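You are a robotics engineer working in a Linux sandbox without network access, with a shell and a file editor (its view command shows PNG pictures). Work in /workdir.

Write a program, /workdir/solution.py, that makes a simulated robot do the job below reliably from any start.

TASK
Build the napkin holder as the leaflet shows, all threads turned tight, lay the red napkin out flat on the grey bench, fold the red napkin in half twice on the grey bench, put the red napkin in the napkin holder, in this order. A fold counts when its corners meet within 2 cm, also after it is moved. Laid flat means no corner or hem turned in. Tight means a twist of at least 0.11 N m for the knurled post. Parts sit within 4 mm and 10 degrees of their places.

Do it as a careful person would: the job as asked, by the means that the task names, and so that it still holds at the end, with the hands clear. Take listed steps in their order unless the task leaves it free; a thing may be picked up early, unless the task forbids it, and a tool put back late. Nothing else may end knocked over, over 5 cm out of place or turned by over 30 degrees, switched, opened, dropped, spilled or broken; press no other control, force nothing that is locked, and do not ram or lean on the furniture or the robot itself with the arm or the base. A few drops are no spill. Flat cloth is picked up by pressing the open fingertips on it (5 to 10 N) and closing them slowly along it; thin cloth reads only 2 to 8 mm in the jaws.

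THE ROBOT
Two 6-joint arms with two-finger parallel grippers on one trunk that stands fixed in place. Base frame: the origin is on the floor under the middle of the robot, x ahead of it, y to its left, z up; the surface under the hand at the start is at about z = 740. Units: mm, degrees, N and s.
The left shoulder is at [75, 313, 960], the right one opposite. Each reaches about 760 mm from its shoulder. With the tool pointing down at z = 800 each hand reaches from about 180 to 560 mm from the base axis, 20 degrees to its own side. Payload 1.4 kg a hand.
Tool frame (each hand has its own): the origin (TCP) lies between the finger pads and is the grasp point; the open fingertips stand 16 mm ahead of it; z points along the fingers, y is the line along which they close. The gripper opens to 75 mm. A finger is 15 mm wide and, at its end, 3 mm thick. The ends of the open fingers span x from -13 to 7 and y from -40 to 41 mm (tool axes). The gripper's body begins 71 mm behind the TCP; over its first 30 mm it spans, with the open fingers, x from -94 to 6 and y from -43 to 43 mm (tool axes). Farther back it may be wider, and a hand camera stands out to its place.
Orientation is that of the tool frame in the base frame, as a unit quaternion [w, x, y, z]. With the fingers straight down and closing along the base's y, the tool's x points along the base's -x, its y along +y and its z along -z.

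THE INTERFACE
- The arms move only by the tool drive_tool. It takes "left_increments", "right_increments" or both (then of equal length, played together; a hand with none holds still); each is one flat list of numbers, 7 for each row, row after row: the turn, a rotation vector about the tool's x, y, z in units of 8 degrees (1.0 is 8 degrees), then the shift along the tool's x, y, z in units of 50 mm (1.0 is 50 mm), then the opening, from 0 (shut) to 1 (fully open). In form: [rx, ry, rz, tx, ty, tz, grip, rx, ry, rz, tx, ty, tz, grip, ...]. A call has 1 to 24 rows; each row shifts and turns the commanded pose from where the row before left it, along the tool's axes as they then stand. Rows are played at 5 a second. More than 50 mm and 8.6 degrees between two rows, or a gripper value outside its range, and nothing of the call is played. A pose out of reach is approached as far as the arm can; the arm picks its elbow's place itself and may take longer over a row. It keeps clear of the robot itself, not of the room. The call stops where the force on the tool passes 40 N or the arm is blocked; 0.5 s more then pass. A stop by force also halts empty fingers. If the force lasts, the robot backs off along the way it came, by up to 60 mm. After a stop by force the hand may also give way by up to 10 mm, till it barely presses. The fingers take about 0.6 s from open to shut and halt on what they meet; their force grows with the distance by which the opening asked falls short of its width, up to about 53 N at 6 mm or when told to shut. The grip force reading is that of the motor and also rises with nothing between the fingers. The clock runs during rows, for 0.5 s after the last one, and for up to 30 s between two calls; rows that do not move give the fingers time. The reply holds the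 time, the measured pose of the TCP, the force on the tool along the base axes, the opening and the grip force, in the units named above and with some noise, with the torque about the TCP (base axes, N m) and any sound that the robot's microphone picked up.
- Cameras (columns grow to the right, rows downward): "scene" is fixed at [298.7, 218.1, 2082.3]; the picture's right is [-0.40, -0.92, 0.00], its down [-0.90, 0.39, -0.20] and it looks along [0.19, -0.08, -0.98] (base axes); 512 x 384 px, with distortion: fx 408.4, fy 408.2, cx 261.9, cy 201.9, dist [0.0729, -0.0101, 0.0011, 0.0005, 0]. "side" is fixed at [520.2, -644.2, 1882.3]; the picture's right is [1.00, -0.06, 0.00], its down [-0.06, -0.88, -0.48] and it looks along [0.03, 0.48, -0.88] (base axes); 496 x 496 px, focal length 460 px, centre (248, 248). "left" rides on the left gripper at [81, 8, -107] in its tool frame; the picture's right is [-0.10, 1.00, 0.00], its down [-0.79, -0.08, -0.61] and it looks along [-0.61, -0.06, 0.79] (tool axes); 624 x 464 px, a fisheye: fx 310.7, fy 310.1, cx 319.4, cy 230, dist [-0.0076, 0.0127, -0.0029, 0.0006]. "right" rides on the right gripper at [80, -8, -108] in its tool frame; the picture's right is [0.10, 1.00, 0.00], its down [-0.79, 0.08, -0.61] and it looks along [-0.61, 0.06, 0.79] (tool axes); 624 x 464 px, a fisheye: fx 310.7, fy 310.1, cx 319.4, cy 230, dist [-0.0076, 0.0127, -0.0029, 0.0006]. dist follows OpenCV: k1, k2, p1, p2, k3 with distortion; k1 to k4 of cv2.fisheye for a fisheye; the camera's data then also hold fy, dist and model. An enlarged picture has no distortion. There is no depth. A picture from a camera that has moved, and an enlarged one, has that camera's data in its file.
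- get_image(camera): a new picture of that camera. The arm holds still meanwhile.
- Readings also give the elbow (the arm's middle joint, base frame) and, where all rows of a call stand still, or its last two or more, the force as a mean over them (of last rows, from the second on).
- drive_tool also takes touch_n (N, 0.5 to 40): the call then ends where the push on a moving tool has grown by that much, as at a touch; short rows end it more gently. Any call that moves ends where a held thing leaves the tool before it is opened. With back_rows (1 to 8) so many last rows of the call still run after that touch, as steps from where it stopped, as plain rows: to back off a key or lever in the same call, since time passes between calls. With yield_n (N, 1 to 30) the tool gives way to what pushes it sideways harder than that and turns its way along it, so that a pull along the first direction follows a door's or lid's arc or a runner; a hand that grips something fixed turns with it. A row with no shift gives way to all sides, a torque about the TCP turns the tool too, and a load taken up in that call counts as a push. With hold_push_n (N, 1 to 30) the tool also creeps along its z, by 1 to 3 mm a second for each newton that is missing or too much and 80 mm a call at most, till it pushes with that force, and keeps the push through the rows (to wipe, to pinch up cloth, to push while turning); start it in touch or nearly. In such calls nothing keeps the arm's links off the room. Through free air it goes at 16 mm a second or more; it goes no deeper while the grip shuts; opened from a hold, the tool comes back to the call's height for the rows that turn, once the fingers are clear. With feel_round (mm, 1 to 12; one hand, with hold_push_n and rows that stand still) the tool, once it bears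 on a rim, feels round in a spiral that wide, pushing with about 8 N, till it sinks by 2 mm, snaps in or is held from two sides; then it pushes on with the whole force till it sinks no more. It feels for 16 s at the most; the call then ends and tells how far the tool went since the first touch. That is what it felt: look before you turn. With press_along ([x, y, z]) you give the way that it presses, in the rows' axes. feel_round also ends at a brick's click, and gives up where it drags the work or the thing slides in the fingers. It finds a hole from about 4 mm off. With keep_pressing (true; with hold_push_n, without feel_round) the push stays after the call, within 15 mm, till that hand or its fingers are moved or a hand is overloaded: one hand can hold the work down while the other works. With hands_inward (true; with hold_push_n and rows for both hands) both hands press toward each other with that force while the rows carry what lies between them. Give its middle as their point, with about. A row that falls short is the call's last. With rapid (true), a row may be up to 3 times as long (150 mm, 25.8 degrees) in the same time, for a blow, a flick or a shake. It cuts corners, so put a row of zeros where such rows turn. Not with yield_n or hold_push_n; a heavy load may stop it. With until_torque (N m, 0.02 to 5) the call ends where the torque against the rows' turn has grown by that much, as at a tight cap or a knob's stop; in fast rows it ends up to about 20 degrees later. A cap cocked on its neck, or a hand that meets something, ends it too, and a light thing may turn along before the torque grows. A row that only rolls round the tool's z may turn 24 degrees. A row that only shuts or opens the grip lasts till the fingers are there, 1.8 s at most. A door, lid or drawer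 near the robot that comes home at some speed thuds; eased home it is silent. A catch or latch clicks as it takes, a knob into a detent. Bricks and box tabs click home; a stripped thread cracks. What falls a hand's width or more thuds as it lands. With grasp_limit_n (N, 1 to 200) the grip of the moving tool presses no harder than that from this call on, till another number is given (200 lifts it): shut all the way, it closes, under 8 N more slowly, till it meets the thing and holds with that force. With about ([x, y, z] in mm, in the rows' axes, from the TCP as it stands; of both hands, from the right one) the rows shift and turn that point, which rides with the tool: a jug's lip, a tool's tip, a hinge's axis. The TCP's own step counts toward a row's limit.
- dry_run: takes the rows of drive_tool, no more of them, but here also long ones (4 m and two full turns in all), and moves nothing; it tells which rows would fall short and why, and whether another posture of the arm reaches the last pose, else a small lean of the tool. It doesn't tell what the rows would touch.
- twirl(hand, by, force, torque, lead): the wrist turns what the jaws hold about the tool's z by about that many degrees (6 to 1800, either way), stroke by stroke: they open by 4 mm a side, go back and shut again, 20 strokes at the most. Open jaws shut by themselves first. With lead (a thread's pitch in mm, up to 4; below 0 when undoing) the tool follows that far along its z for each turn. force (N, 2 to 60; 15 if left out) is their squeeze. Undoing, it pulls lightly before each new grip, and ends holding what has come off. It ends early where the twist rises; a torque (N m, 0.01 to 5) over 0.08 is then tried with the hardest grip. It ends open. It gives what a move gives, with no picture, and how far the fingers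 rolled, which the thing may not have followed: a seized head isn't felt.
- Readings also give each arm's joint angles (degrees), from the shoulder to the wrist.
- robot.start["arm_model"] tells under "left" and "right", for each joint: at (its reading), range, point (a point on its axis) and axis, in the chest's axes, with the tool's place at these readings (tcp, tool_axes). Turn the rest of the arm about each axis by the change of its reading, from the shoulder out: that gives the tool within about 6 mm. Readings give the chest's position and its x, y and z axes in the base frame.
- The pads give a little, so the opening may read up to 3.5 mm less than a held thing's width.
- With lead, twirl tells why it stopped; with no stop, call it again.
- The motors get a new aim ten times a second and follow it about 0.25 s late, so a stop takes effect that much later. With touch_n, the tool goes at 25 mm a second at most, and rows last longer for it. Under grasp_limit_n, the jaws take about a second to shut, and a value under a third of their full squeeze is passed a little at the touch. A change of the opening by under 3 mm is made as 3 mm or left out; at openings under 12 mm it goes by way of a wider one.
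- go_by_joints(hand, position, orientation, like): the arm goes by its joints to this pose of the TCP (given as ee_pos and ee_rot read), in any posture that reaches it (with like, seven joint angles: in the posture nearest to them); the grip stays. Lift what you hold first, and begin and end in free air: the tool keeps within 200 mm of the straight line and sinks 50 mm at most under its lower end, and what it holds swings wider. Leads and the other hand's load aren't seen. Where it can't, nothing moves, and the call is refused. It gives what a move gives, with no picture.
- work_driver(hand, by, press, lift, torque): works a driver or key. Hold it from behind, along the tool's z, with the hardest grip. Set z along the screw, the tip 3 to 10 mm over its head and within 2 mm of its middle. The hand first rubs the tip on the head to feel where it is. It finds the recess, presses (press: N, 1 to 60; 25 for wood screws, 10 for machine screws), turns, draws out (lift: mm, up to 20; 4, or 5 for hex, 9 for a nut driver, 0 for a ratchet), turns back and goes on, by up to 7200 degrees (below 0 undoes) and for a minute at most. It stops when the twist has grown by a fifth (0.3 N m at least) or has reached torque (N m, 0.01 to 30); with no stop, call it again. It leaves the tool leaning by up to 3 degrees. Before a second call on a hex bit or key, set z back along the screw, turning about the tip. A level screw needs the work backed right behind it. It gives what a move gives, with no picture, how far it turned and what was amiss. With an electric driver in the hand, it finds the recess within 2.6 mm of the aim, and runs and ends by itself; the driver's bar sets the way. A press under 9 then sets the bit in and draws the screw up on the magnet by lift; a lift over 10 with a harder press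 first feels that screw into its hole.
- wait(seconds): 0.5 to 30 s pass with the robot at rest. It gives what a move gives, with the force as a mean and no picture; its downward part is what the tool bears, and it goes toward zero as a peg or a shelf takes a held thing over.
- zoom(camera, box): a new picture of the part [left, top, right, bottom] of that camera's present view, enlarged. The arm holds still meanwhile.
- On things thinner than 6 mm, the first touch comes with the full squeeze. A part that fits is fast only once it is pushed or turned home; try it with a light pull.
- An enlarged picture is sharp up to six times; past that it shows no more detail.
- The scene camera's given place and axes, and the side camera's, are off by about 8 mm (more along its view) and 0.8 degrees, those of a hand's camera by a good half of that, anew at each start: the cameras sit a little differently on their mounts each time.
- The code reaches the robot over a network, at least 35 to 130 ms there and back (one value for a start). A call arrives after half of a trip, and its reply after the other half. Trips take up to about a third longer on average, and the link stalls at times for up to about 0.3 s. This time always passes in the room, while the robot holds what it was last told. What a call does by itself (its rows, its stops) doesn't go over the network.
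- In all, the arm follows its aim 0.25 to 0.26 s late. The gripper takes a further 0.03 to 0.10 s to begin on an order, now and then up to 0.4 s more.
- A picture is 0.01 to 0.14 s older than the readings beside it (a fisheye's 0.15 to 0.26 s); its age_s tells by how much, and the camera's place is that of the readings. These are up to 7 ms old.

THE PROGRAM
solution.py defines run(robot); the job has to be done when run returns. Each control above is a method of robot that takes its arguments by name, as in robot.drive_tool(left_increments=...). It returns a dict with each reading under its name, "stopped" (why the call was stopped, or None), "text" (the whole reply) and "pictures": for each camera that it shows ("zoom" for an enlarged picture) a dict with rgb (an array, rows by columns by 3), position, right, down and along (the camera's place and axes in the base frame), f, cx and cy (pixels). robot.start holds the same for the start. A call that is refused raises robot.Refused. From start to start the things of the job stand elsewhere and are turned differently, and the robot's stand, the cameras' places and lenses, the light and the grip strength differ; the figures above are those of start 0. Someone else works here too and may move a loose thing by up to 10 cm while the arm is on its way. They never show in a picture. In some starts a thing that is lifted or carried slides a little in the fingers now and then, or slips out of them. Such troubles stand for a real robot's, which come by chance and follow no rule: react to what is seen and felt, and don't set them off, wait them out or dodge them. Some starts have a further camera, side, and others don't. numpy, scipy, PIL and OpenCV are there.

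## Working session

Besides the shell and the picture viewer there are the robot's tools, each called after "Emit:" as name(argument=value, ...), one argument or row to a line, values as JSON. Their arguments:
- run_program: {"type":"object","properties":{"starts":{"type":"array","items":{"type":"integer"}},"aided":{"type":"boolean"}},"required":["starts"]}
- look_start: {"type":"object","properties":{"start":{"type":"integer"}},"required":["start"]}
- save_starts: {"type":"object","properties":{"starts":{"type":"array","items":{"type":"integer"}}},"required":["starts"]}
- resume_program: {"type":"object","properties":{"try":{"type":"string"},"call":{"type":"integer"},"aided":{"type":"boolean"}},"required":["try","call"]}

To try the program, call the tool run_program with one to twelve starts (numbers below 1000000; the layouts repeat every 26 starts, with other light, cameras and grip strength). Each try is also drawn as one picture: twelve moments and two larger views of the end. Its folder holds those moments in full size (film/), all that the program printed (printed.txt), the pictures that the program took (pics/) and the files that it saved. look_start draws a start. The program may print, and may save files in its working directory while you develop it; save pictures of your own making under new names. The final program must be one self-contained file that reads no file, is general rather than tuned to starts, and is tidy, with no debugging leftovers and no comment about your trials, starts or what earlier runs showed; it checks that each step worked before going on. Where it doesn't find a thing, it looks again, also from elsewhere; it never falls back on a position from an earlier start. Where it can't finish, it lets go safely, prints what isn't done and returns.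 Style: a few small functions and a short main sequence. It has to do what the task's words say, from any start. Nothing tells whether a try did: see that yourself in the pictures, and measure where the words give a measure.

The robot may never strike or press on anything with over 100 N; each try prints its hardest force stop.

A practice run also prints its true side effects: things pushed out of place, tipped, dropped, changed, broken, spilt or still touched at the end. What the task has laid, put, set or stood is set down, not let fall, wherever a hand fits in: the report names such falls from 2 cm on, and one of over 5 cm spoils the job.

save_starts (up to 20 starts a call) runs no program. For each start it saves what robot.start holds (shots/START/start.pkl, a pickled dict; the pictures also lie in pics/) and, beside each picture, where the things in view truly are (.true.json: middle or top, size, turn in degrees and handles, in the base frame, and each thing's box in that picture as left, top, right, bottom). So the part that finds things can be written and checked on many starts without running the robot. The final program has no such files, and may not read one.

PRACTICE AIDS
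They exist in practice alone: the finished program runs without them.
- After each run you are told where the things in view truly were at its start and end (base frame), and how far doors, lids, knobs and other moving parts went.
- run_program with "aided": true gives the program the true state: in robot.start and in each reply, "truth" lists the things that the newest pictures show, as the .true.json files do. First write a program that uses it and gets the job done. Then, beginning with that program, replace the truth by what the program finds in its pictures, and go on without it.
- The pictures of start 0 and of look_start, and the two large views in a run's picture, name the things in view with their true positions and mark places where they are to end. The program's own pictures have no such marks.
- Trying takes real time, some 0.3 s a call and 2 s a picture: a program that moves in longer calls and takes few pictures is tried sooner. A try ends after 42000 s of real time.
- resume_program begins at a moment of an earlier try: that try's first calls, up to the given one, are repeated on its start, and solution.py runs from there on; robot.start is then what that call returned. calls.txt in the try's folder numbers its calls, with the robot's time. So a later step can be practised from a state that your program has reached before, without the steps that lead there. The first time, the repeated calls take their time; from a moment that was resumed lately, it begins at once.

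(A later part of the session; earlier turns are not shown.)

View /workdir/a.png

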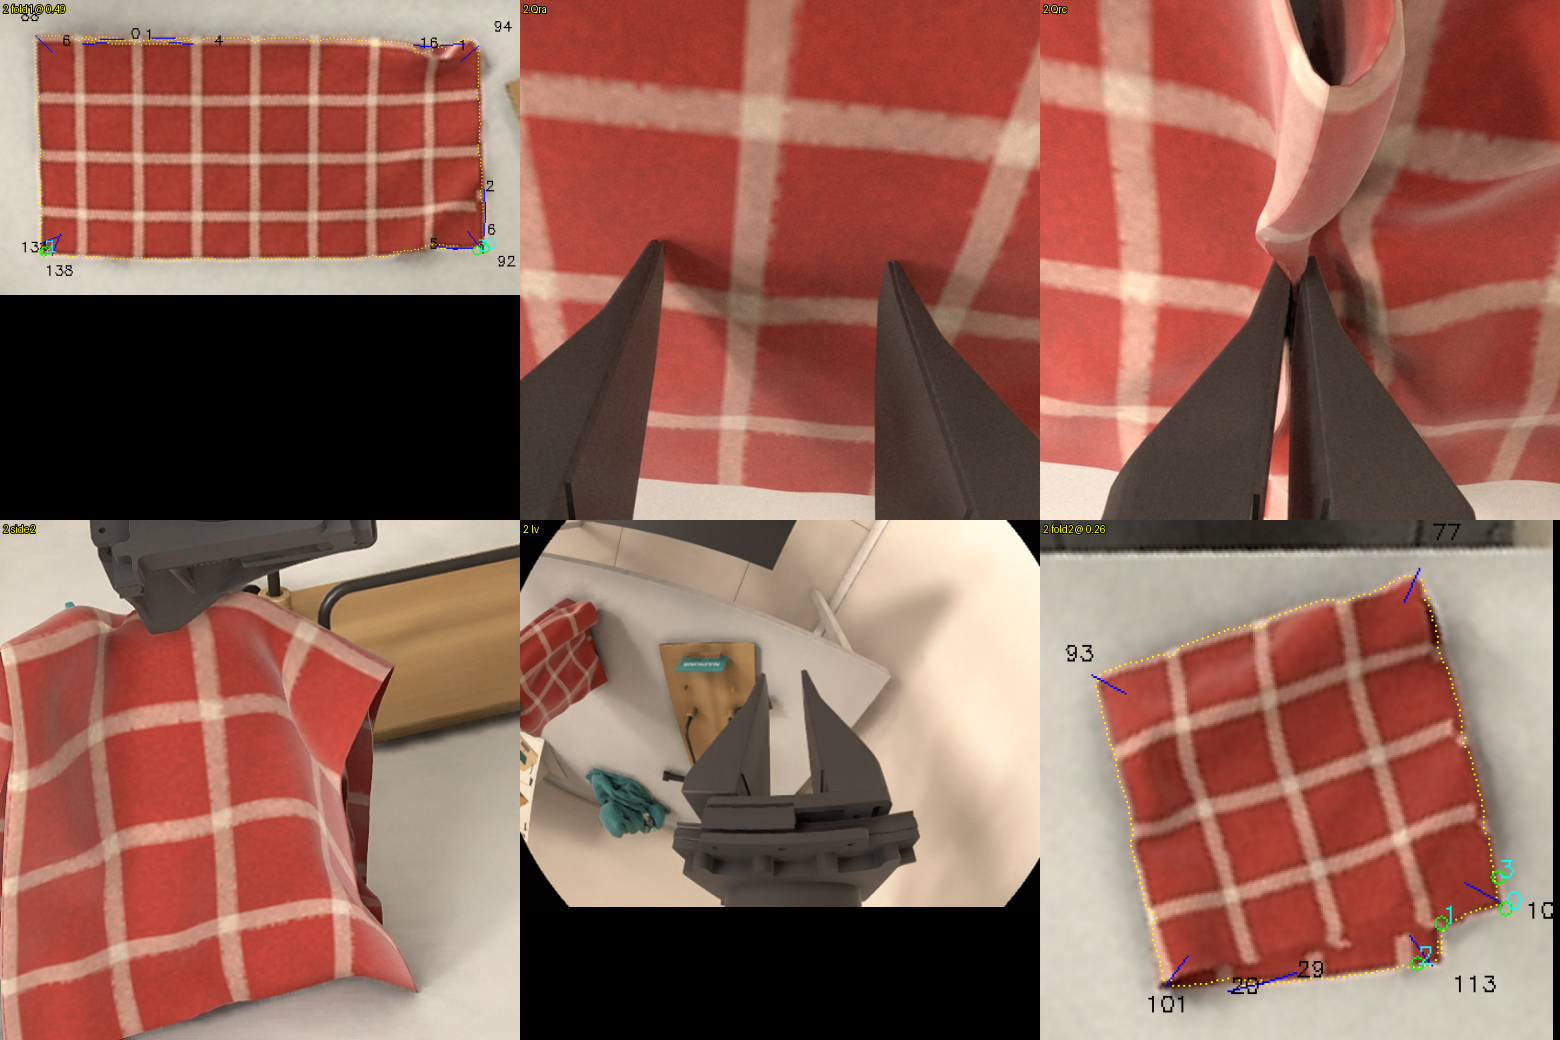

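```bash
cd /workdir
cat > tests/dry1.py <<'E'
def dry(rig, goals, opening=40):
    rows = {}
    for h, g in goals.items():
        s = untwist(inv(h.command) @ h.motors(g)); rows[h.name + '_increments'] = [float(v) for v in [*(s[3:] / 8), *(s[:3] / 50), opening / 75]]
    return rig.robot.dry_run(**rows)
@guard
def run(robot):
    room, _ = restore(robot, '031_start2', 367); rig = room.rig
    R, L = rig.right, rig.left
    def both(span, lean, yaw, x=420, yc=30): return {h: pose((x, yc + h.side * span / 2, 790), turn(X, -h.side * lean) @ turn(Z, yaw * h.side) @ DOWN) for h in rig.hands}
    for yaw in (90, -90):
        for h, g in both(300, 20, yaw).items(): travel(room, h, moved(g, 60 * Z), 40)
        for lean in (0, 20, 35, 50):
            for span in (220, 160, 100, 50):
                g = both(span, lean, yaw); r = dry(rig, g)
                say(yaw, lean, span, [round(float(h.slack(t))) for h, t in g.items()], r['text'][:230].replace('\n', ' '))
    print(r)
E
python3 build.py tests/common.py tests/dry1.py
```

```text
(no output)
```

Emit:
resume_program(
  try="031_start2",
  call=367,
  aided=true,
)

```text
start 2: the program ran to its end; ended at 542 s after 38 calls; force stops 0; side effects: none; picture: runs/032_start2/film.png
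truly, at the start (base frame, mm): napkin holder middle [501.0, -301.0, 752.0], turned -152.0 degrees; name plate middle [334.0, 392.0, 769.0], turned -69.0 degrees; wire rail middle [491.0, 491.0, 778.0], turned -69.0 degrees; knurled post middle [388.0, 492.0, 757.0], turned -115.0 degrees; wire rail middle [517.0, 426.0, 778.0], turned -69.0 degrees; knurled post middle [673.0, 387.0, 751.0], turned 4.0 degrees; red napkin middle [492.0, 147.0, 760.0], its own corners [[519.0, 202.0, 741.0], [597.0, 111.0, 741.0], [521.0, 47.0, 741.0], [347.0, 227.0, 741.0]], 24% lying open; grey bench top [648.0, 80.0, 740.0], turned -90.0 degrees; napkin holder top [501.0, -301.0, 752.0], turned -152.0 degrees; rail board middle [453.0, 439.0, 755.0], turned -69.0 degrees
truly, at the end (base frame, mm): napkin holder middle [501.0, -301.0, 752.0], turned -152.0 degrees; name plate middle [334.0, 392.0, 769.0], turned -69.0 degrees; wire rail middle [491.0, 491.0, 778.0], turned -69.0 degrees; knurled post middle [388.0, 492.0, 757.0], turned -115.0 degrees; wire rail middle [517.0, 426.0, 778.0], turned -69.0 degrees; knurled post middle [673.0, 387.0, 751.0], turned 4.0 degrees; red napkin middle [391.0, 108.0, 742.0], its own corners [[476.0, 297.0, 741.0], [478.0, -77.0, 741.0], [479.0, -79.0, 742.0], [478.0, 290.0, 743.0]], 49% lying open; grey bench top [648.0, 80.0, 740.0], turned -90.0 degrees; napkin holder top [501.0, -301.0, 752.0], turned -152.0 degrees; rail board middle [453.0, 439.0, 755.0], turned -69.0 degrees
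ll short: row 1 (row 1: joint 6 at its end (1 is at the shoulder); short by 25.0 mm and 3.0 degrees; no clear posture reaches the last pose from here; it does with the tool turned by [0.0, 12.0, 9.0] degrees abo
90 50 220 [25, 11] every row is in reach
90 50 160 [18, 5] every row is in reach
90 50 100 [11, -2] every row is in reach
90 50 50 [5, -6] right hand would fall short: row 1 (row 1: joint 6 at its end (1 is at the shoulder); short by 25.0 mm and 5.0 degrees; no clear posture reaches the last pose from here; it does with the tool turned by [-1.0, 10.0, 12.0] degrees a
-90 0 220 [39, 31] left hand would fall short: row 1 (row 1: the arm would meet the other arm; short by 15.0 mm and 4.0 degrees; another posture of the arm reaches the last pose) right hand would fall short: row 1 (row 1: the arm would meet the othe
-90 0 160 [33, 25] left hand would fall short: row 1 (row 1: the arm would meet the other arm; short by 36.0 mm and 7.0 degrees; another posture of the arm reaches the last pose) right hand would fall short: row 1 (row 1: the arm would meet the othe
-90 0 100 [27, 18] left hand would fall short: row 1 (row 1: the arm would meet the other arm; short by 53.0 mm and 8.0 degrees; another posture of the arm reaches the last pose) right hand would fall short: row 1 (row 1: the arm would meet the othe
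-90 0 50 [22, 12] left hand would fall short: row 1 (row 1: the arm would meet the other arm; short by 85.0 mm and 11.0 degrees; no clear posture reaches the last pose from here; it does with the tool turned by [1.0, 15.0, 0.0] degrees about the ba
-90 20 220 [51, 46] every row is in reach
-90 20 160 [48, 41] every row is in reach
-90 20 100 [43, 36] left hand would fall short: row 1 (row 1: the arm would meet the other arm; short by 11.0 mm and 0.0 degrees; another posture of the arm reaches the last pose) right hand would fall short: row 1 (row 1: the arm would meet the othe
-90 20 50 [39, 31] left hand would fall short: row 1 (row 1: the arm would meet the other arm; short by 37.0 mm and 0.0 degrees; another posture of the arm reaches the last pose) right hand would fall short: row 1 (row 1: the arm would meet the othe
-90 35 220 [48, 56] every row is in reach
-90 35 160 [53, 53] every row is in reach
-90 35 100 [53, 48] every row is in reach
-90 35 50 [50, 44] every row is in reach
-90 50 220 [41, 43] every row is in reach
-90 50 160 [42, 45] every row is in reach
-90 50 100 [44, 47] every row is in reach
-90 50 50 [45, 48] every row is in reach
```

```bash
cd /workdir; cut -c1-130 runs/032_start2/log.txt | head -16
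```

```text
90 0 220 [10, 1] every row is in reach
90 0 160 [5, -3] right hand would fall short: row 1 (row 1: joint 6 at its end (1 is at the shoulder); short by 17.0 mm and 3.0 de
90 0 100 [2, -7] right hand would fall short: row 1 (row 1: joint 6 at its end (1 is at the shoulder); short by 41.0 mm and 6.0 de
90 0 50 [-1, -9] right hand would fall short: row 1 (row 1: joint 6 at its end (1 is at the shoulder); short by 61.0 mm and 8.0 de
90 20 220 [17, 7] every row is in reach
90 20 160 [12, 3] every row is in reach
90 20 100 [8, -2] right hand would fall short: row 1 (row 1: joint 6 at its end (1 is at the shoulder); short by 10.0 mm and 0.0 d
90 20 50 [4, -5] right hand would fall short: row 1 (row 1: joint 6 at its end (1 is at the shoulder); short by 37.0 mm and 1.0 de
90 35 220 [21, 10] every row is in reach
90 35 160 [16, 5] every row is in reach
90 35 100 [10, 0] every row is in reach
90 35 50 [6, -4] right hand would fall short: row 1 (row 1: joint 6 at its end (1 is at the shoulder); short by 25.0 mm and 3.0 de
90 50 220 [25, 11] every row is in reach
90 50 160 [18, 5] every row is in reach
90 50 100 [11, -2] every row is in reach
90 50 50 [5, -6] right hand would fall short: row 1 (row 1: joint 6 at its end (1 is at the shoulder); short by 25.0 mm and 5.0 de
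```

```bash
cd /workdir
cat >> tests/common.py <<'E'
def gaps(tc): return [round(float(norm(tc[a] - tc[b]))) for a, b in itertools.combinations(range(4), 2)]
def dry(rig, goals, opening=40):
    rows = {}
    for h, g in goals.items():
        s = untwist(inv(h.command) @ h.motors(g)); rows[h.name + '_increments'] = [float(v) for v in [*(s[3:] / 8), *(s[:3] / 50), opening / 75]]
    return rig.robot.dry_run(**rows)['text']
def tip_pose(p, yaw, lean): return shift(p[0], p[1], CLOTH_Z) @ turn(Z, yaw) @ turn(Y, -lean) @ DOWN @ shift(z=-FINGER_END)
E
cat > tests/fold2.py <<'E'
@guard
def run(robot):
    room, _ = restore(robot, '031_start2', 367); rig = room.rig
    R, L = rig.right, rig.left
    tc = corners(room)[:, :2]
    e = unit(tc[0] + tc[3] - tc[1] - tc[2]); n = np.array([e[1], -e[0]]); far = tc.mean(0) - 14 * n; near = tc.mean(0) - 172 * n
    tools = {R: tip_pose(far, heading(n), 12), L: tip_pose(near, heading(n), 42)}
    say([h.slack(t) for h, t in tools.items()], dry(rig, tools))
    for h in (R, L): h.follow(h.arc(moved(tools[h], 60 * Z)), 44)
    globals()['travel'], old = (lambda room, h, t, o=None: h.go(t, opening=o)), travel
    if not all(pinches(room, tools, 44, 12, 'P')): return
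    F = flat_pose(*(far + near) / 2, heading(e))
    tips = {h: inv(F) @ t @ pose(TIP) for h, t in tools.items()}
    def path(h, keys, most=14): return lean_path(h, [F @ shift(x, 0, z) @ turn(Y, -p) @ tips[h] @ pose(-TIP) for x, z, p in keys], most, 5)
    def go(*keys, step=30): return sweep(rig, {h: path(h, keys, 50) for h in rig.hands}, step)
    go((0, 110, 5), (20, 200, 15)); rig.update(robot.wait(seconds=1)); tc = corners(room); sidez(room, 'side', np.r_[tc, [at(L.pose), at(R.pose)]]); checkpoint(room, 'up2')
    go((20, 172, 15))
    say(rig.drive({h: [(p, 0) for p in path(h, [(20, 172, 15), (-70, 150, 18), (-140, 88, 22), (-170, 40, 26)])[1:]] for h in rig.hands}, rapid=True))
    go((-185, 12, 30)); corners(room); checkpoint(room, 'down2')
    rig.drive({h: [(h.aim, 14), (h.aim @ shift(z=-15), 22), (h.aim @ shift(z=-40), 22)] for h in rig.hands})
    sweep(rig, {h: [moved(h.aim, 50 * Z)] for h in rig.hands})
    L.nudge((-30, 150, 60)); globals()['travel'] = old
    tc = report(room, 'fold2'); say(gaps(tc))
E
python3 build.py tests/common.py tests/fold2.py
```

```text
(no output)
```

Emit:
resume_program(
  try="031_start2",
  call=367,
  aided=true,
)

```text
start 2: the program ran to its end; ended at 526 s after 4 calls; force stops 0; side effects: none; picture: runs/033_start2/film.png
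truly, at the start (base frame, mm): napkin holder middle [501.0, -301.0, 752.0], turned -152.0 degrees; name plate middle [334.0, 392.0, 769.0], turned -69.0 degrees; wire rail middle [491.0, 491.0, 778.0], turned -69.0 degrees; knurled post middle [388.0, 492.0, 757.0], turned -115.0 degrees; wire rail middle [517.0, 426.0, 778.0], turned -69.0 degrees; knurled post middle [673.0, 387.0, 751.0], turned 4.0 degrees; red napkin middle [492.0, 147.0, 760.0], its own corners [[519.0, 202.0, 741.0], [597.0, 111.0, 741.0], [521.0, 47.0, 741.0], [347.0, 227.0, 741.0]], 24% lying open; grey bench top [648.0, 80.0, 740.0], turned -90.0 degrees; napkin holder top [501.0, -301.0, 752.0], turned -152.0 degrees; rail board middle [453.0, 439.0, 755.0], turned -69.0 degrees
truly, at the end (base frame, mm): napkin holder middle [501.0, -301.0, 752.0], turned -152.0 degrees; name plate middle [334.0, 392.0, 769.0], turned -69.0 degrees; wire rail middle [491.0, 491.0, 778.0], turned -69.0 degrees; knurled post middle [388.0, 492.0, 757.0], turned -115.0 degrees; wire rail middle [517.0, 426.0, 778.0], turned -69.0 degrees; knurled post middle [673.0, 387.0, 751.0], turned 4.0 degrees; red napkin middle [391.0, 108.0, 742.0], its own corners [[476.0, 297.0, 741.0], [478.0, -77.0, 741.0], [479.0, -79.0, 742.0], [478.0, 290.0, 743.0]], 49% lying open; grey bench top [648.0, 80.0, 740.0], turned -90.0 degrees; napkin holder top [501.0, -301.0, 752.0], turned -152.0 degrees; rail board middle [453.0, 439.0, 755.0], turned -69.0 degrees
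 0.49 [[469, 307, 741], [471, -67, 741], [472, -69, 742], [471, 300, 743]]
[np.float64(-9.276229483718167), np.float64(24.295038721360044)] left hand would fall short: row 1 (row 1: the arm would meet the robot's body; short by 333.0 mm and 37.0 degrees; no clear posture reaches the last pose from here; it does with the tool turned by [7.0, -11.0, 8.0] degrees about the base axes)
right hand would fall short: row 1 (row 1: the arm can't take that pose from this posture; short by 36.0 mm and 2.0 degrees; no clear posture reaches the last pose from here; it does with the tool turned by [10.0, -11.0, 3.0] degrees about the base axes)
EXC Failed('the right hand cannot reach [453. 117. 788.]') ['go:524', 'follow:521', 'drive:582', 'rows:512']
```

```bash
cd /workdir; dev/m.sh 033_start2 3 480 Pra Prc Pla Plc side fold2@
```

```text
(no output)
```

View /workdir/a.png

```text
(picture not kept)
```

```bash
cd /workdir; sed -i 's/tools = {R: tip_pose(far, heading(n), 12), L: tip_pose(near, heading(n), 42)}/tools = {L: tip_pose(far, heading(n), -5), R: tip_pose(near, heading(n), 25)}/; s/for h in (R, L): h.follow/for h in (L, R): h.follow/; s/F = flat_pose(\*(far + near) \/ 2, heading(e))/F = flat_pose(*(far + near) \/ 2, heading(-e))/; s/L.nudge((-30, 150, 60))/R.nudge((0, -250, 100))/' tests/fold2.py
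sed -i 's/go((0, 110, 5), (20, 200, 15))/go((0, 110, 5), (20, 200, 15))/; s/tips\[h\] @ pose(-TIP)/shift(110 * min(1, z \/ 110) if x == 0 else 110) @ tips[h] @ pose(-TIP)/' tests/fold2.py
python3 - <<'E'
s=open('/workdir/tests/fold2.py').read()
s=s.replace("F @ shift(x, 0, z) @ turn(Y, -p) @ shift(110 * min(1, z / 110) if x == 0 else 110) @ tips[h]","F @ shift(x + 90, 0, z) @ turn(Y, -p) @ tips[h]").replace("go((0, 110, 5), (20, 200, 15))","go((-90, 110, 5), (-60, 200, 10), (20, 200, 15))")
open('/workdir/tests/fold2.py','w').write(s)
E
python3 build.py tests/common.py tests/fold2.py; grep -n "def path" tests/fold2.py
```

```text
14:    def path(h, keys, most=14): return lean_path(h, [F @ shift(x + 90, 0, z) @ turn(Y, -p) @ tips[h] @ pose(-TIP) for x, z, p in keys], most, 5)
```

Emit:
resume_program(
  try="031_start2",
  call=367,
  aided=true,
)

```text
start 2: the program ran to its end; ended at 532 s after 15 calls; force stops 0; side effects: none; picture: runs/034_start2/film.png
truly, at the start (base frame, mm): napkin holder middle [501.0, -301.0, 752.0], turned -152.0 degrees; name plate middle [334.0, 392.0, 769.0], turned -69.0 degrees; wire rail middle [491.0, 491.0, 778.0], turned -69.0 degrees; knurled post middle [388.0, 492.0, 757.0], turned -115.0 degrees; wire rail middle [517.0, 426.0, 778.0], turned -69.0 degrees; knurled post middle [673.0, 387.0, 751.0], turned 4.0 degrees; red napkin middle [492.0, 147.0, 760.0], its own corners [[519.0, 202.0, 741.0], [597.0, 111.0, 741.0], [521.0, 47.0, 741.0], [347.0, 227.0, 741.0]], 24% lying open; grey bench top [648.0, 80.0, 740.0], turned -90.0 degrees; napkin holder top [501.0, -301.0, 752.0], turned -152.0 degrees; rail board middle [453.0, 439.0, 755.0], turned -69.0 degrees
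truly, at the end (base frame, mm): napkin holder middle [501.0, -301.0, 752.0], turned -152.0 degrees; name plate middle [334.0, 392.0, 769.0], turned -69.0 degrees; wire rail middle [491.0, 491.0, 778.0], turned -69.0 degrees; knurled post middle [388.0, 492.0, 757.0], turned -115.0 degrees; wire rail middle [517.0, 426.0, 778.0], turned -69.0 degrees; knurled post middle [673.0, 387.0, 751.0], turned 4.0 degrees; red napkin middle [391.0, 108.0, 742.0], its own corners [[476.0, 297.0, 741.0], [478.0, -77.0, 741.0], [479.0, -79.0, 742.0], [478.0, 290.0, 743.0]], 49% lying open; grey bench top [648.0, 80.0, 740.0], turned -90.0 degrees; napkin holder top [501.0, -301.0, 752.0], turned -152.0 degrees; rail board middle [453.0, 439.0, 755.0], turned -69.0 degrees; teal t-shirt middle [882.0, 250.0, 781.0], its own corners (two of the hem, then the upper outer ends) [[838.0, 114.0, 742.0], [863.0, 250.0, 741.0], [959.0, 164.0, 743.0], [803.0, 180.0, 741.0]], the middle of its top edge [891.0, 389.0, 749.0], 13% lying open
 0.49 [[469, 307, 741], [471, -67, 741], [472, -69, 742], [471, 300, 743]]
[np.float64(13.188512451008434), np.float64(30.49291518281717)] right hand would fall short: row 1 (row 1: the arm would meet the robot's body; short by 489.0 mm and 29.0 degrees; no clear posture reaches the last pose from here; it does with the tool turned by [0.0, 15.0, 1.0] degrees about the base axes)
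EXC Refused('row 1 steps farther than a row can; nothing moved') ['drive:583', 'call:1146', 'call:68', '_answer:54']
```

```bash
cd /workdir; cat runs/034_start2/log.txt | cut -c1-200; python3 - <<'E'
import sys; sys.path.insert(0,'dev')
from util import *
for n,a,r in calls('034_start2'):
    if n=='drive_tool': print({k:len(v)//7 for k,v in a.items()}, r['left_ee_pos'], r['right_ee_pos'], r['right_joint angles'], [l for l in r['text'].split('\n') if 'reach' in l or 'short' in l])
E
```

```text
 0.49 [[469, 307, 741], [471, -67, 741], [472, -69, 742], [471, 300, 743]]
[np.float64(13.188512451008434), np.float64(30.49291518281717)] right hand would fall short: row 1 (row 1: the arm would meet the robot's body; short by 489.0 mm and 29.0 degrees; no clear posture rea
Traceback (most recent call last):
  File "solution.py", line 1221, in run
    try: f(_Log(robot))
         ~^^^^^^^^^^^^^
  File "solution.py", line 1358, in run
    if not all(pinches(room, tools, 44, 12, 'P')): return
               ~~~~~~~^^^^^^^^^^^^^^^^^^^^^^^^^^
  File "solution.py", line 1324, in pinches
    rig.drive({h: [(aim(h, 1, a) @ shift(0.6 * (i % 2)), v) for i, (v, a) in enumerate(zip(ws + [0, 0], [*rocks, 0, 0]))] for h in tools})
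    ~~~~~~~~~^^^^^^^^^^^^^^^^^^^^^^^^^^^^^^^^^^^^^^^^^^^^^^^^^^^^^^^^^^^^^^^^^^^^^^^^^^^^^^^^^^^^^^^^^^^^^^^^^^^^^^^^^^^^^^^^^^^^^^^^^^^^^
  File "solution.py", line 583, in drive
    reply = self.update(self.robot.drive_tool(**rows, **options))
                        ~~~~~~~~~~~~~~~~~~~~~^^^^^^^^^^^^^^^^^^^
  File "solution.py", line 1146, in call
    r = getattr(s._r, name)(**k); s.n += 1; s.last = r
Refused: row 1 steps farther than a row can; nothing moved

EXC Refused('row 1 steps farther than a row can; nothing moved') ['drive:583', 'call:1146', 'call:68', '_answer:54']
{'left_increments': 15} [468.5, 104.1, 818.3] [185.3, -486.2, 973.7] [-50.8, -5.4, 0.0, 110.7, 70.5, 91.9, -20.5] []
{'right_increments': 22} [468.2, 104.3, 818.6] [302.0, 116.3, 822.5] [63.5, 43.9, 0.0, 80.4, 41.1, 113.6, 62.2] ['right hand out of reach, approached as far as the arm can: row 22 (row 22: the arm would meet the other arm; short by 15.0 mm and 1.0 degrees)']
{'left_increments': 1} [467.8, 103.4, 817.6] [302.0, 116.3, 822.7] [63.5, 43.9, 0.0, 80.4, 41.1, 113.5, 62.2] ['left hand out of reach, approached as far as the arm can: row 1 (row 1: the arm would meet the other arm; short by 29.0 mm and 0.0 degrees)']
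{'right_increments': 1} [468.3, 104.0, 817.9] [300.3, 125.5, 807.7] [64.2, 45.9, 0.0, 80.6, 38.0, 113.8, 62.9] ["right hand out of reach, approached as far as the arm can: row 1 (row 1: the arm would meet the robot's body; short by 11.0 mm and 0.0 degrees)"]
{'left_increments': 3, 'right_increments': 3} [469.9, 101.0, 800.5] [300.3, 125.5, 807.8] [64.2, 45.9, 0.0, 80.6, 38.0, 113.8, 62.9] ["right hand out of reach, approached as far as the arm can: row 1 (row 1: the arm would meet the robot's body; short by 15.0 mm and 0.0 degrees)"]
{'left_increments': 1, 'right_increments': 1} [469.7, 101.2, 800.8] [300.3, 125.5, 807.8] [64.2, 45.9, 0.0, 80.6, 38.0, 113.8, 62.9] ["right hand out of reach, approached as far as the arm can: row 1 (row 1: the arm would meet the robot's body; short by 32.0 mm and 0.0 degrees)"]
{'left_increments': 1, 'right_increments': 1} [469.7, 101.2, 800.8] [300.3, 125.5, 807.8] [64.2, 45.9, 0.0, 80.6, 38.0, 113.8, 62.9] ["right hand out of reach, approached as far as the arm can: row 1 (row 1: the arm would meet the robot's body; short by 32.0 mm and 0.0 degrees)"]
{'left_increments': 5, 'right_increments': 5} [470.5, 101.2, 795.2] [300.2, 125.5, 807.7] [64.2, 45.9, 0.0, 80.6, 38.0, 113.8, 62.9] ["right hand out of reach, approached as far as the arm can: row 1 (row 1: the arm would meet the robot's body; short by 6.0 mm and 0.0 degrees)"]
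```

```bash
cd /workdir; ls runs/034_start2/film; python3 dev/mont.py a.png 2 1 runs/034_start2/film/$(ls runs/034_start2/film | tail -1) runs/034_start2/film/$(ls runs/034_start2/film | tail -2 | head -1) start0/pics/000_scene.png start0/pics/000_side.png
```

```text
00_517s.png
01_517s.png
02_517s.png
03_517s.png
04_517s.png
05_517s.png
06_517s.png
07_517s.png
08_517s.png
09_517s.png
10_532s.png
11_532s.png
```

View /workdir/a.png

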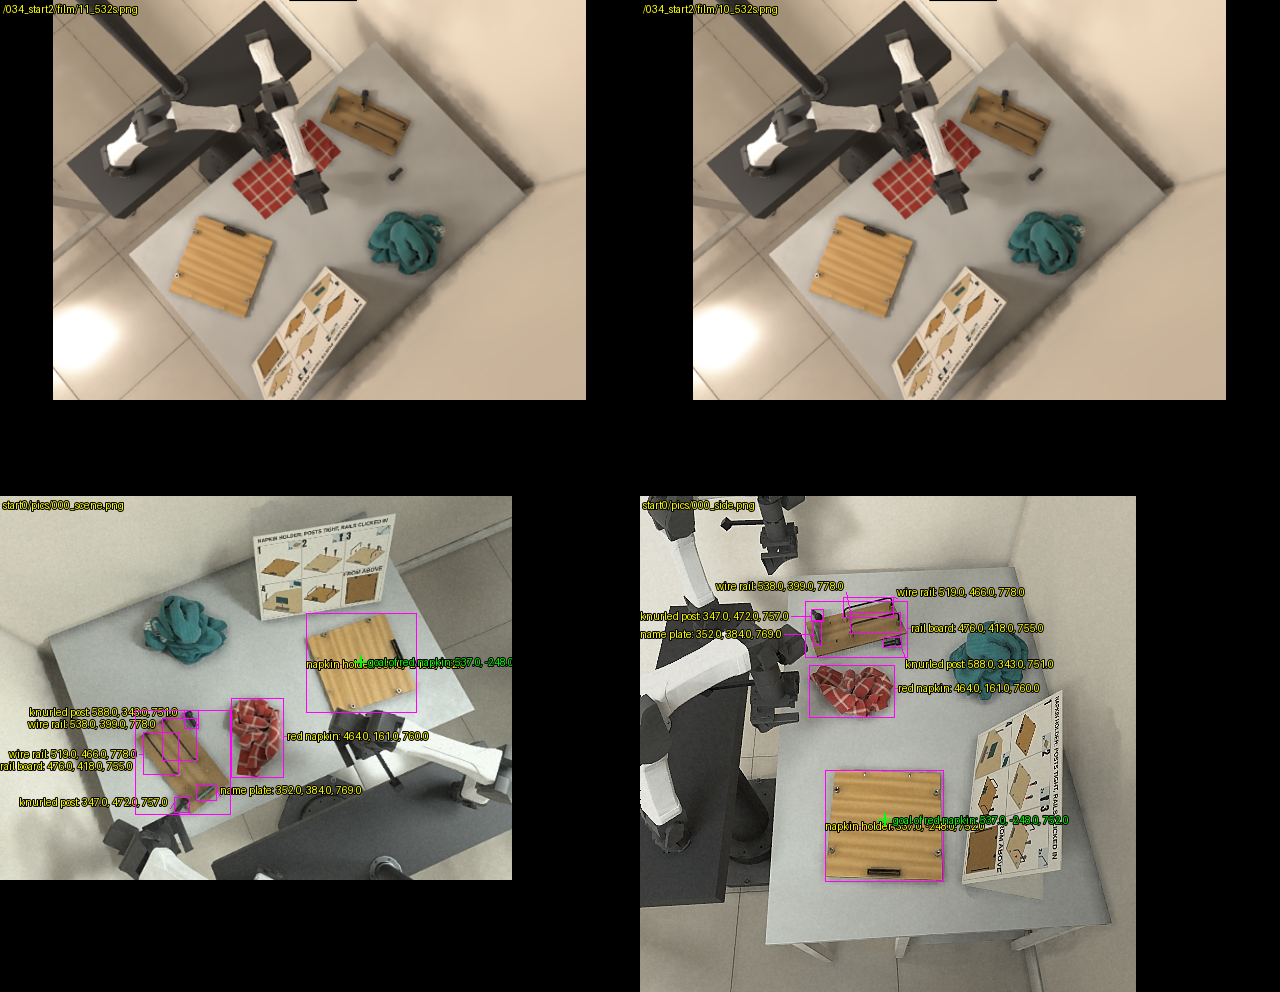

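```bash
cd /workdir; cat > tests/dry2.py <<'E'
import re
def dryp(rig, paths, opening=40):
    rows = {}
    for h, p in paths.items():
        c = h.command; out = []
        for g in p:
            s = untwist(inv(c) @ g); out += [*(s[3:] / 8), *(s[:3] / 50), opening / 75]; c = g
        rows[h.name + '_increments'] = [float(v) for v in out]
    return rig.robot.dry_run(**rows)['text']
def first(t):
    m = re.search(r'row (\d+): ([^;]*);', t); return (int(m[1]), m[2]) if m else (None, t[:30])
@guard
def run(robot):
    room = Room(robot); rig = room.rig; R, L = rig.right, rig.left
    L.follow(L.arc(down((250, 500, 1000), 0))); R.follow(R.arc(down((400, -50, 900), 0)))
    out = []
    for yaw, y in ((0, -50), (90, -50), (0, -550)):
        for z in (700, 720, 740, 760, 780, 800, 820, 840, 860, 880, 900, 920, 940, 960):
            xs = np.linspace(310, 80, 24) - (yaw == 90) * 60
            n, why = first(dryp(rig, {R: [down((x, y, z), yaw) for x in xs]})); print(yaw, y, z, n and xs[n - 1], why)
    for yl, yr, dz in ((-90, 90, 0), (90, -90, 0), (0, 0, 0), (90, 90, 0), (90, 90, 60), (90, 90, -60)):
        ys = np.linspace(160, 22, 24)
        n, why = first(dryp(rig, {R: [down((330, -y, 850), yr) for y in ys], L: [down((330, y, 850 + dz), yl) for y in ys]})); print('two', yl, yr, dz, n and 2 * ys[n - 1], why)
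    for a in (45, 60, 90):
        ys = np.linspace(92, 0, 24)
        n, why = first(dryp(rig, {h: [pose((400, h.side * y, 900), turn(X, -h.side * a) @ turn(Z, -90 * h.side) @ DOWN) for y in ys] for h in rig.hands})); print('tips', a, n and 2 * ys[n - 1], why)
        n, why = first(dryp(rig, {h: [pose((400, h.side * y, 900), turn(X, -h.side * a) @ turn(Z, -90 * (h is L)) @ DOWN) for y in ys] for h in rig.hands})); print('crossed', a, n and 2 * ys[n - 1], why)
E
python3 build.py tests/common.py tests/dry2.py
```

```text
(no output)
```

Emit:
run_program(
  starts=[2],
  aided=true,
)

```text
start 2: the program ran to its end; ended at 9 s after 56 calls; force stops 0; side effects: none; picture: runs/035_start2/film.png
truly, at the start (base frame, mm): napkin holder middle [501.0, -301.0, 752.0], turned -152.0 degrees; name plate middle [334.0, 392.0, 769.0], turned -69.0 degrees; wire rail middle [491.0, 491.0, 778.0], turned -69.0 degrees; knurled post middle [388.0, 492.0, 757.0], turned -115.0 degrees; wire rail middle [517.0, 426.0, 778.0], turned -69.0 degrees; knurled post middle [673.0, 387.0, 751.0], turned 4.0 degrees; red napkin middle [492.0, 147.0, 760.0], its own corners [[519.0, 202.0, 741.0], [597.0, 111.0, 741.0], [521.0, 47.0, 741.0], [347.0, 227.0, 741.0]], 24% lying open; grey bench top [648.0, 80.0, 740.0], turned -90.0 degrees; napkin holder top [501.0, -301.0, 752.0], turned -152.0 degrees; rail board middle [453.0, 439.0, 755.0], turned -69.0 degrees
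truly, at the end (base frame, mm): napkin holder middle [501.0, -301.0, 752.0], turned -152.0 degrees; name plate middle [334.0, 392.0, 769.0], turned -69.0 degrees; wire rail middle [491.0, 491.0, 778.0], turned -69.0 degrees; knurled post middle [388.0, 492.0, 757.0], turned -115.0 degrees; wire rail middle [517.0, 426.0, 778.0], turned -69.0 degrees; knurled post middle [673.0, 387.0, 751.0], turned 4.0 degrees; red napkin middle [492.0, 147.0, 760.0], its own corners [[519.0, 202.0, 741.0], [597.0, 111.0, 741.0], [521.0, 47.0, 741.0], [347.0, 227.0, 741.0]], 24% lying open; grey bench top [648.0, 80.0, 740.0], turned -90.0 degrees; napkin holder top [501.0, -301.0, 752.0], turned -152.0 degrees; rail board middle [453.0, 439.0, 755.0], turned -69.0 degrees
```

```bash
cd /workdir; cat runs/035_start2/log.txt
```

```text
0 -50 700 260.0 the arm would meet the robot's body
0 -50 720 260.0 the arm would meet the robot's body
0 -50 740 250.0 the arm would meet the robot's body
0 -50 760 160.0 the arm would meet the robot's body
0 -50 780 160.0 the arm would meet the robot's body
0 -50 800 160.0 the arm would meet the robot's body
0 -50 820 160.0 the arm would meet the robot's body
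0 -50 840 160.0 the arm would meet the robot's body
0 -50 860 160.0 the arm would meet the robot's body
0 -50 880 None every row is in reach
0 -50 900 None every row is in reach
0 -50 920 None every row is in reach
0 -50 940 None every row is in reach
0 -50 960 None every row is in reach
90 -50 700 180.0 the arm would meet the robot's body
90 -50 720 200.0 the arm would meet the robot's body
90 -50 740 220.0 the arm would meet the robot's body
90 -50 760 220.0 the arm would meet the robot's body
90 -50 780 220.0 the arm would meet the robot's body
90 -50 800 220.0 the arm would meet the robot's body
90 -50 820 210.0 the arm would meet the robot's body
90 -50 840 200.0 the arm would meet the robot's body
90 -50 860 200.0 the arm would meet the robot's body
90 -50 880 40.0 the arm would meet the robot's body
90 -50 900 40.0 the arm would meet the robot's body
90 -50 920 40.0 the arm would meet the robot's body
90 -50 940 40.0 the arm would meet the robot's body
90 -50 960 40.0 the arm would meet the robot's body
0 -550 700 None every row is in reach
0 -550 720 None every row is in reach
0 -550 740 None every row is in reach
0 -550 760 None every row is in reach
0 -550 780 None every row is in reach
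0 -550 800 None every row is in reach
0 -550 820 None every row is in reach
0 -550 840 None every row is in reach
0 -550 860 None every row is in reach
0 -550 880 None every row is in reach
0 -550 900 None every row is in reach
0 -550 920 None every row is in reach
0 -550 940 None every row is in reach
0 -550 960 None every row is in reach
two -90 90 0 None every row is in reach
two 90 -90 0 212.0 joint 6 at its end (1 is at the shoulder)
two 0 0 0 152.0 the arm would meet the other arm
two 90 90 0 212.0 joint 6 at its end (1 is at the shoulder)
two 90 90 60 212.0 joint 6 at its end (1 is at the shoulder)
two 90 90 -60 212.0 joint 6 at its end (1 is at the shoulder)
tips 45 None every row is in reach
crossed 45 None every row is in reach
tips 60 None every row is in reach
crossed 60 None every row is in reach
tips 90 None every row is in reach
crossed 90 None every row is in reach
```

```bash
cd /workdir
sed -i 's/TRUNK = \[Block(shift(0, 0, 895), (120, 400, 25))/TRUNK = [Block(shift(0, 0, 822), (148, 420, 22))/' src/c_plan.py; python3 build.py
cat > dev/layouts.py <<'E'
from util import *
def layout(i):
    T={}
    for cam in ('scene','side'):
        for t in json.load(open(f'/workdir/shots/{i}/pics/000_{cam}.true.json'))['things']:
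            T.setdefault(t['name'],[]); 
            if not any(np.allclose(u.get('centre',u.get('top')),t.get('centre',t.get('top')),atol=1) and u.keys()==t.keys() for u in T[t['name']]): T[t['name']].append(t)
    return T
if __name__=='__main__':
    T=layout(2)
    for k,v in T.items():
        for t in v: print({a:b for a,b in t.items() if a!='box'})
E
python3 dev/layouts.py; python3 - <<'E'
import sys; sys.path.insert(0,'/workdir/dev')
from layouts import *
print(set(k for i in range(26) for k in layout(i)))
E
```

```text
{'name': 'napkin holder', 'centre': [501.0, -301.0, 752.0], 'size': [284.0, 284.0, 25.0], 'yaw': -152.0, 'tilt': 0, 'foot_top_z': [740.0, 765.0]}
{'name': 'napkin holder', 'top': [501.0, -301.0, 752.0], 'size': [244.0, 244.0], 'yaw': -152.0}
{'name': 'name plate', 'centre': [334.0, 392.0, 769.0], 'size': [70.0, 4.0, 40.0], 'yaw': -69.0, 'tilt': 0, 'foot_top_z': [749.0, 789.0]}
{'name': 'wire rail', 'centre': [491.0, 491.0, 778.0], 'size': [6.0, 168.0, 59.0], 'yaw': -69.0, 'tilt': 0, 'foot_top_z': [749.0, 808.0]}
{'name': 'wire rail', 'centre': [517.0, 426.0, 778.0], 'size': [6.0, 168.0, 59.0], 'yaw': -69.0, 'tilt': 0, 'foot_top_z': [749.0, 808.0]}
{'name': 'knurled post', 'centre': [388.0, 492.0, 757.0], 'size': [25.0, 25.0, 56.0], 'yaw': -115.0, 'tilt': 101, 'foot_top_z': [736.0, 778.0]}
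{'name': 'knurled post', 'centre': [673.0, 387.0, 751.0], 'size': [25.0, 25.0, 56.0], 'yaw': 4.0, 'tilt': 83, 'foot_top_z': [731.0, 770.0]}
{'name': 'red napkin', 'centre': [492.0, 147.0, 760.0], 'corners': [[347.0, 227.0, 741.0], [338.0, 154.0, 750.0], [565.0, 72.0, 749.0], [585.0, 205.0, 741.0]], 'top_z': 800.0, 'own_corners': [[519.0, 202.0, 741.0], [597.0, 111.0, 741.0], [521.0, 47.0, 741.0], [347.0, 227.0, 741.0]], 'lies_open': 0.24}
{'name': 'grey bench', 'top': [648.0, 80.0, 740.0], 'size': [1190.0, 790.0], 'yaw': -90.0}
{'name': 'rail board', 'centre': [453.0, 439.0, 755.0], 'size': [150.0, 300.0, 31.0], 'yaw': -69.0, 'tilt': 0, 'foot_top_z': [740.0, 771.0]}
{'name plate', 'knurled post', 'napkin holder', 'grey bench', 'rail board', 'red napkin', 'wire rail'}
```

```bash
cd /workdir; cat > dev/plans.py <<'E'
from layouts import *
ims=[];lab=[]
for i in range(26):
    v=View(shot(i)['pictures']['side']); P=Plan(v,745,(100,-680),(1000,680),4.0); im=P.rgb.copy()
    for x in range(200,1000,200): im[int((x-100)/4),::3]=(0,0,255)
    for y in range(-600,680,200): im[::3,int((y+680)/4)]=(0,0,255)
    ims.append(im[::-1,::-1].copy()); lab.append(str(i))
mont(ims,'/workdir/a.png',5,1,lab)
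E
python3 dev/plans.py
```

```text
(no output)
```

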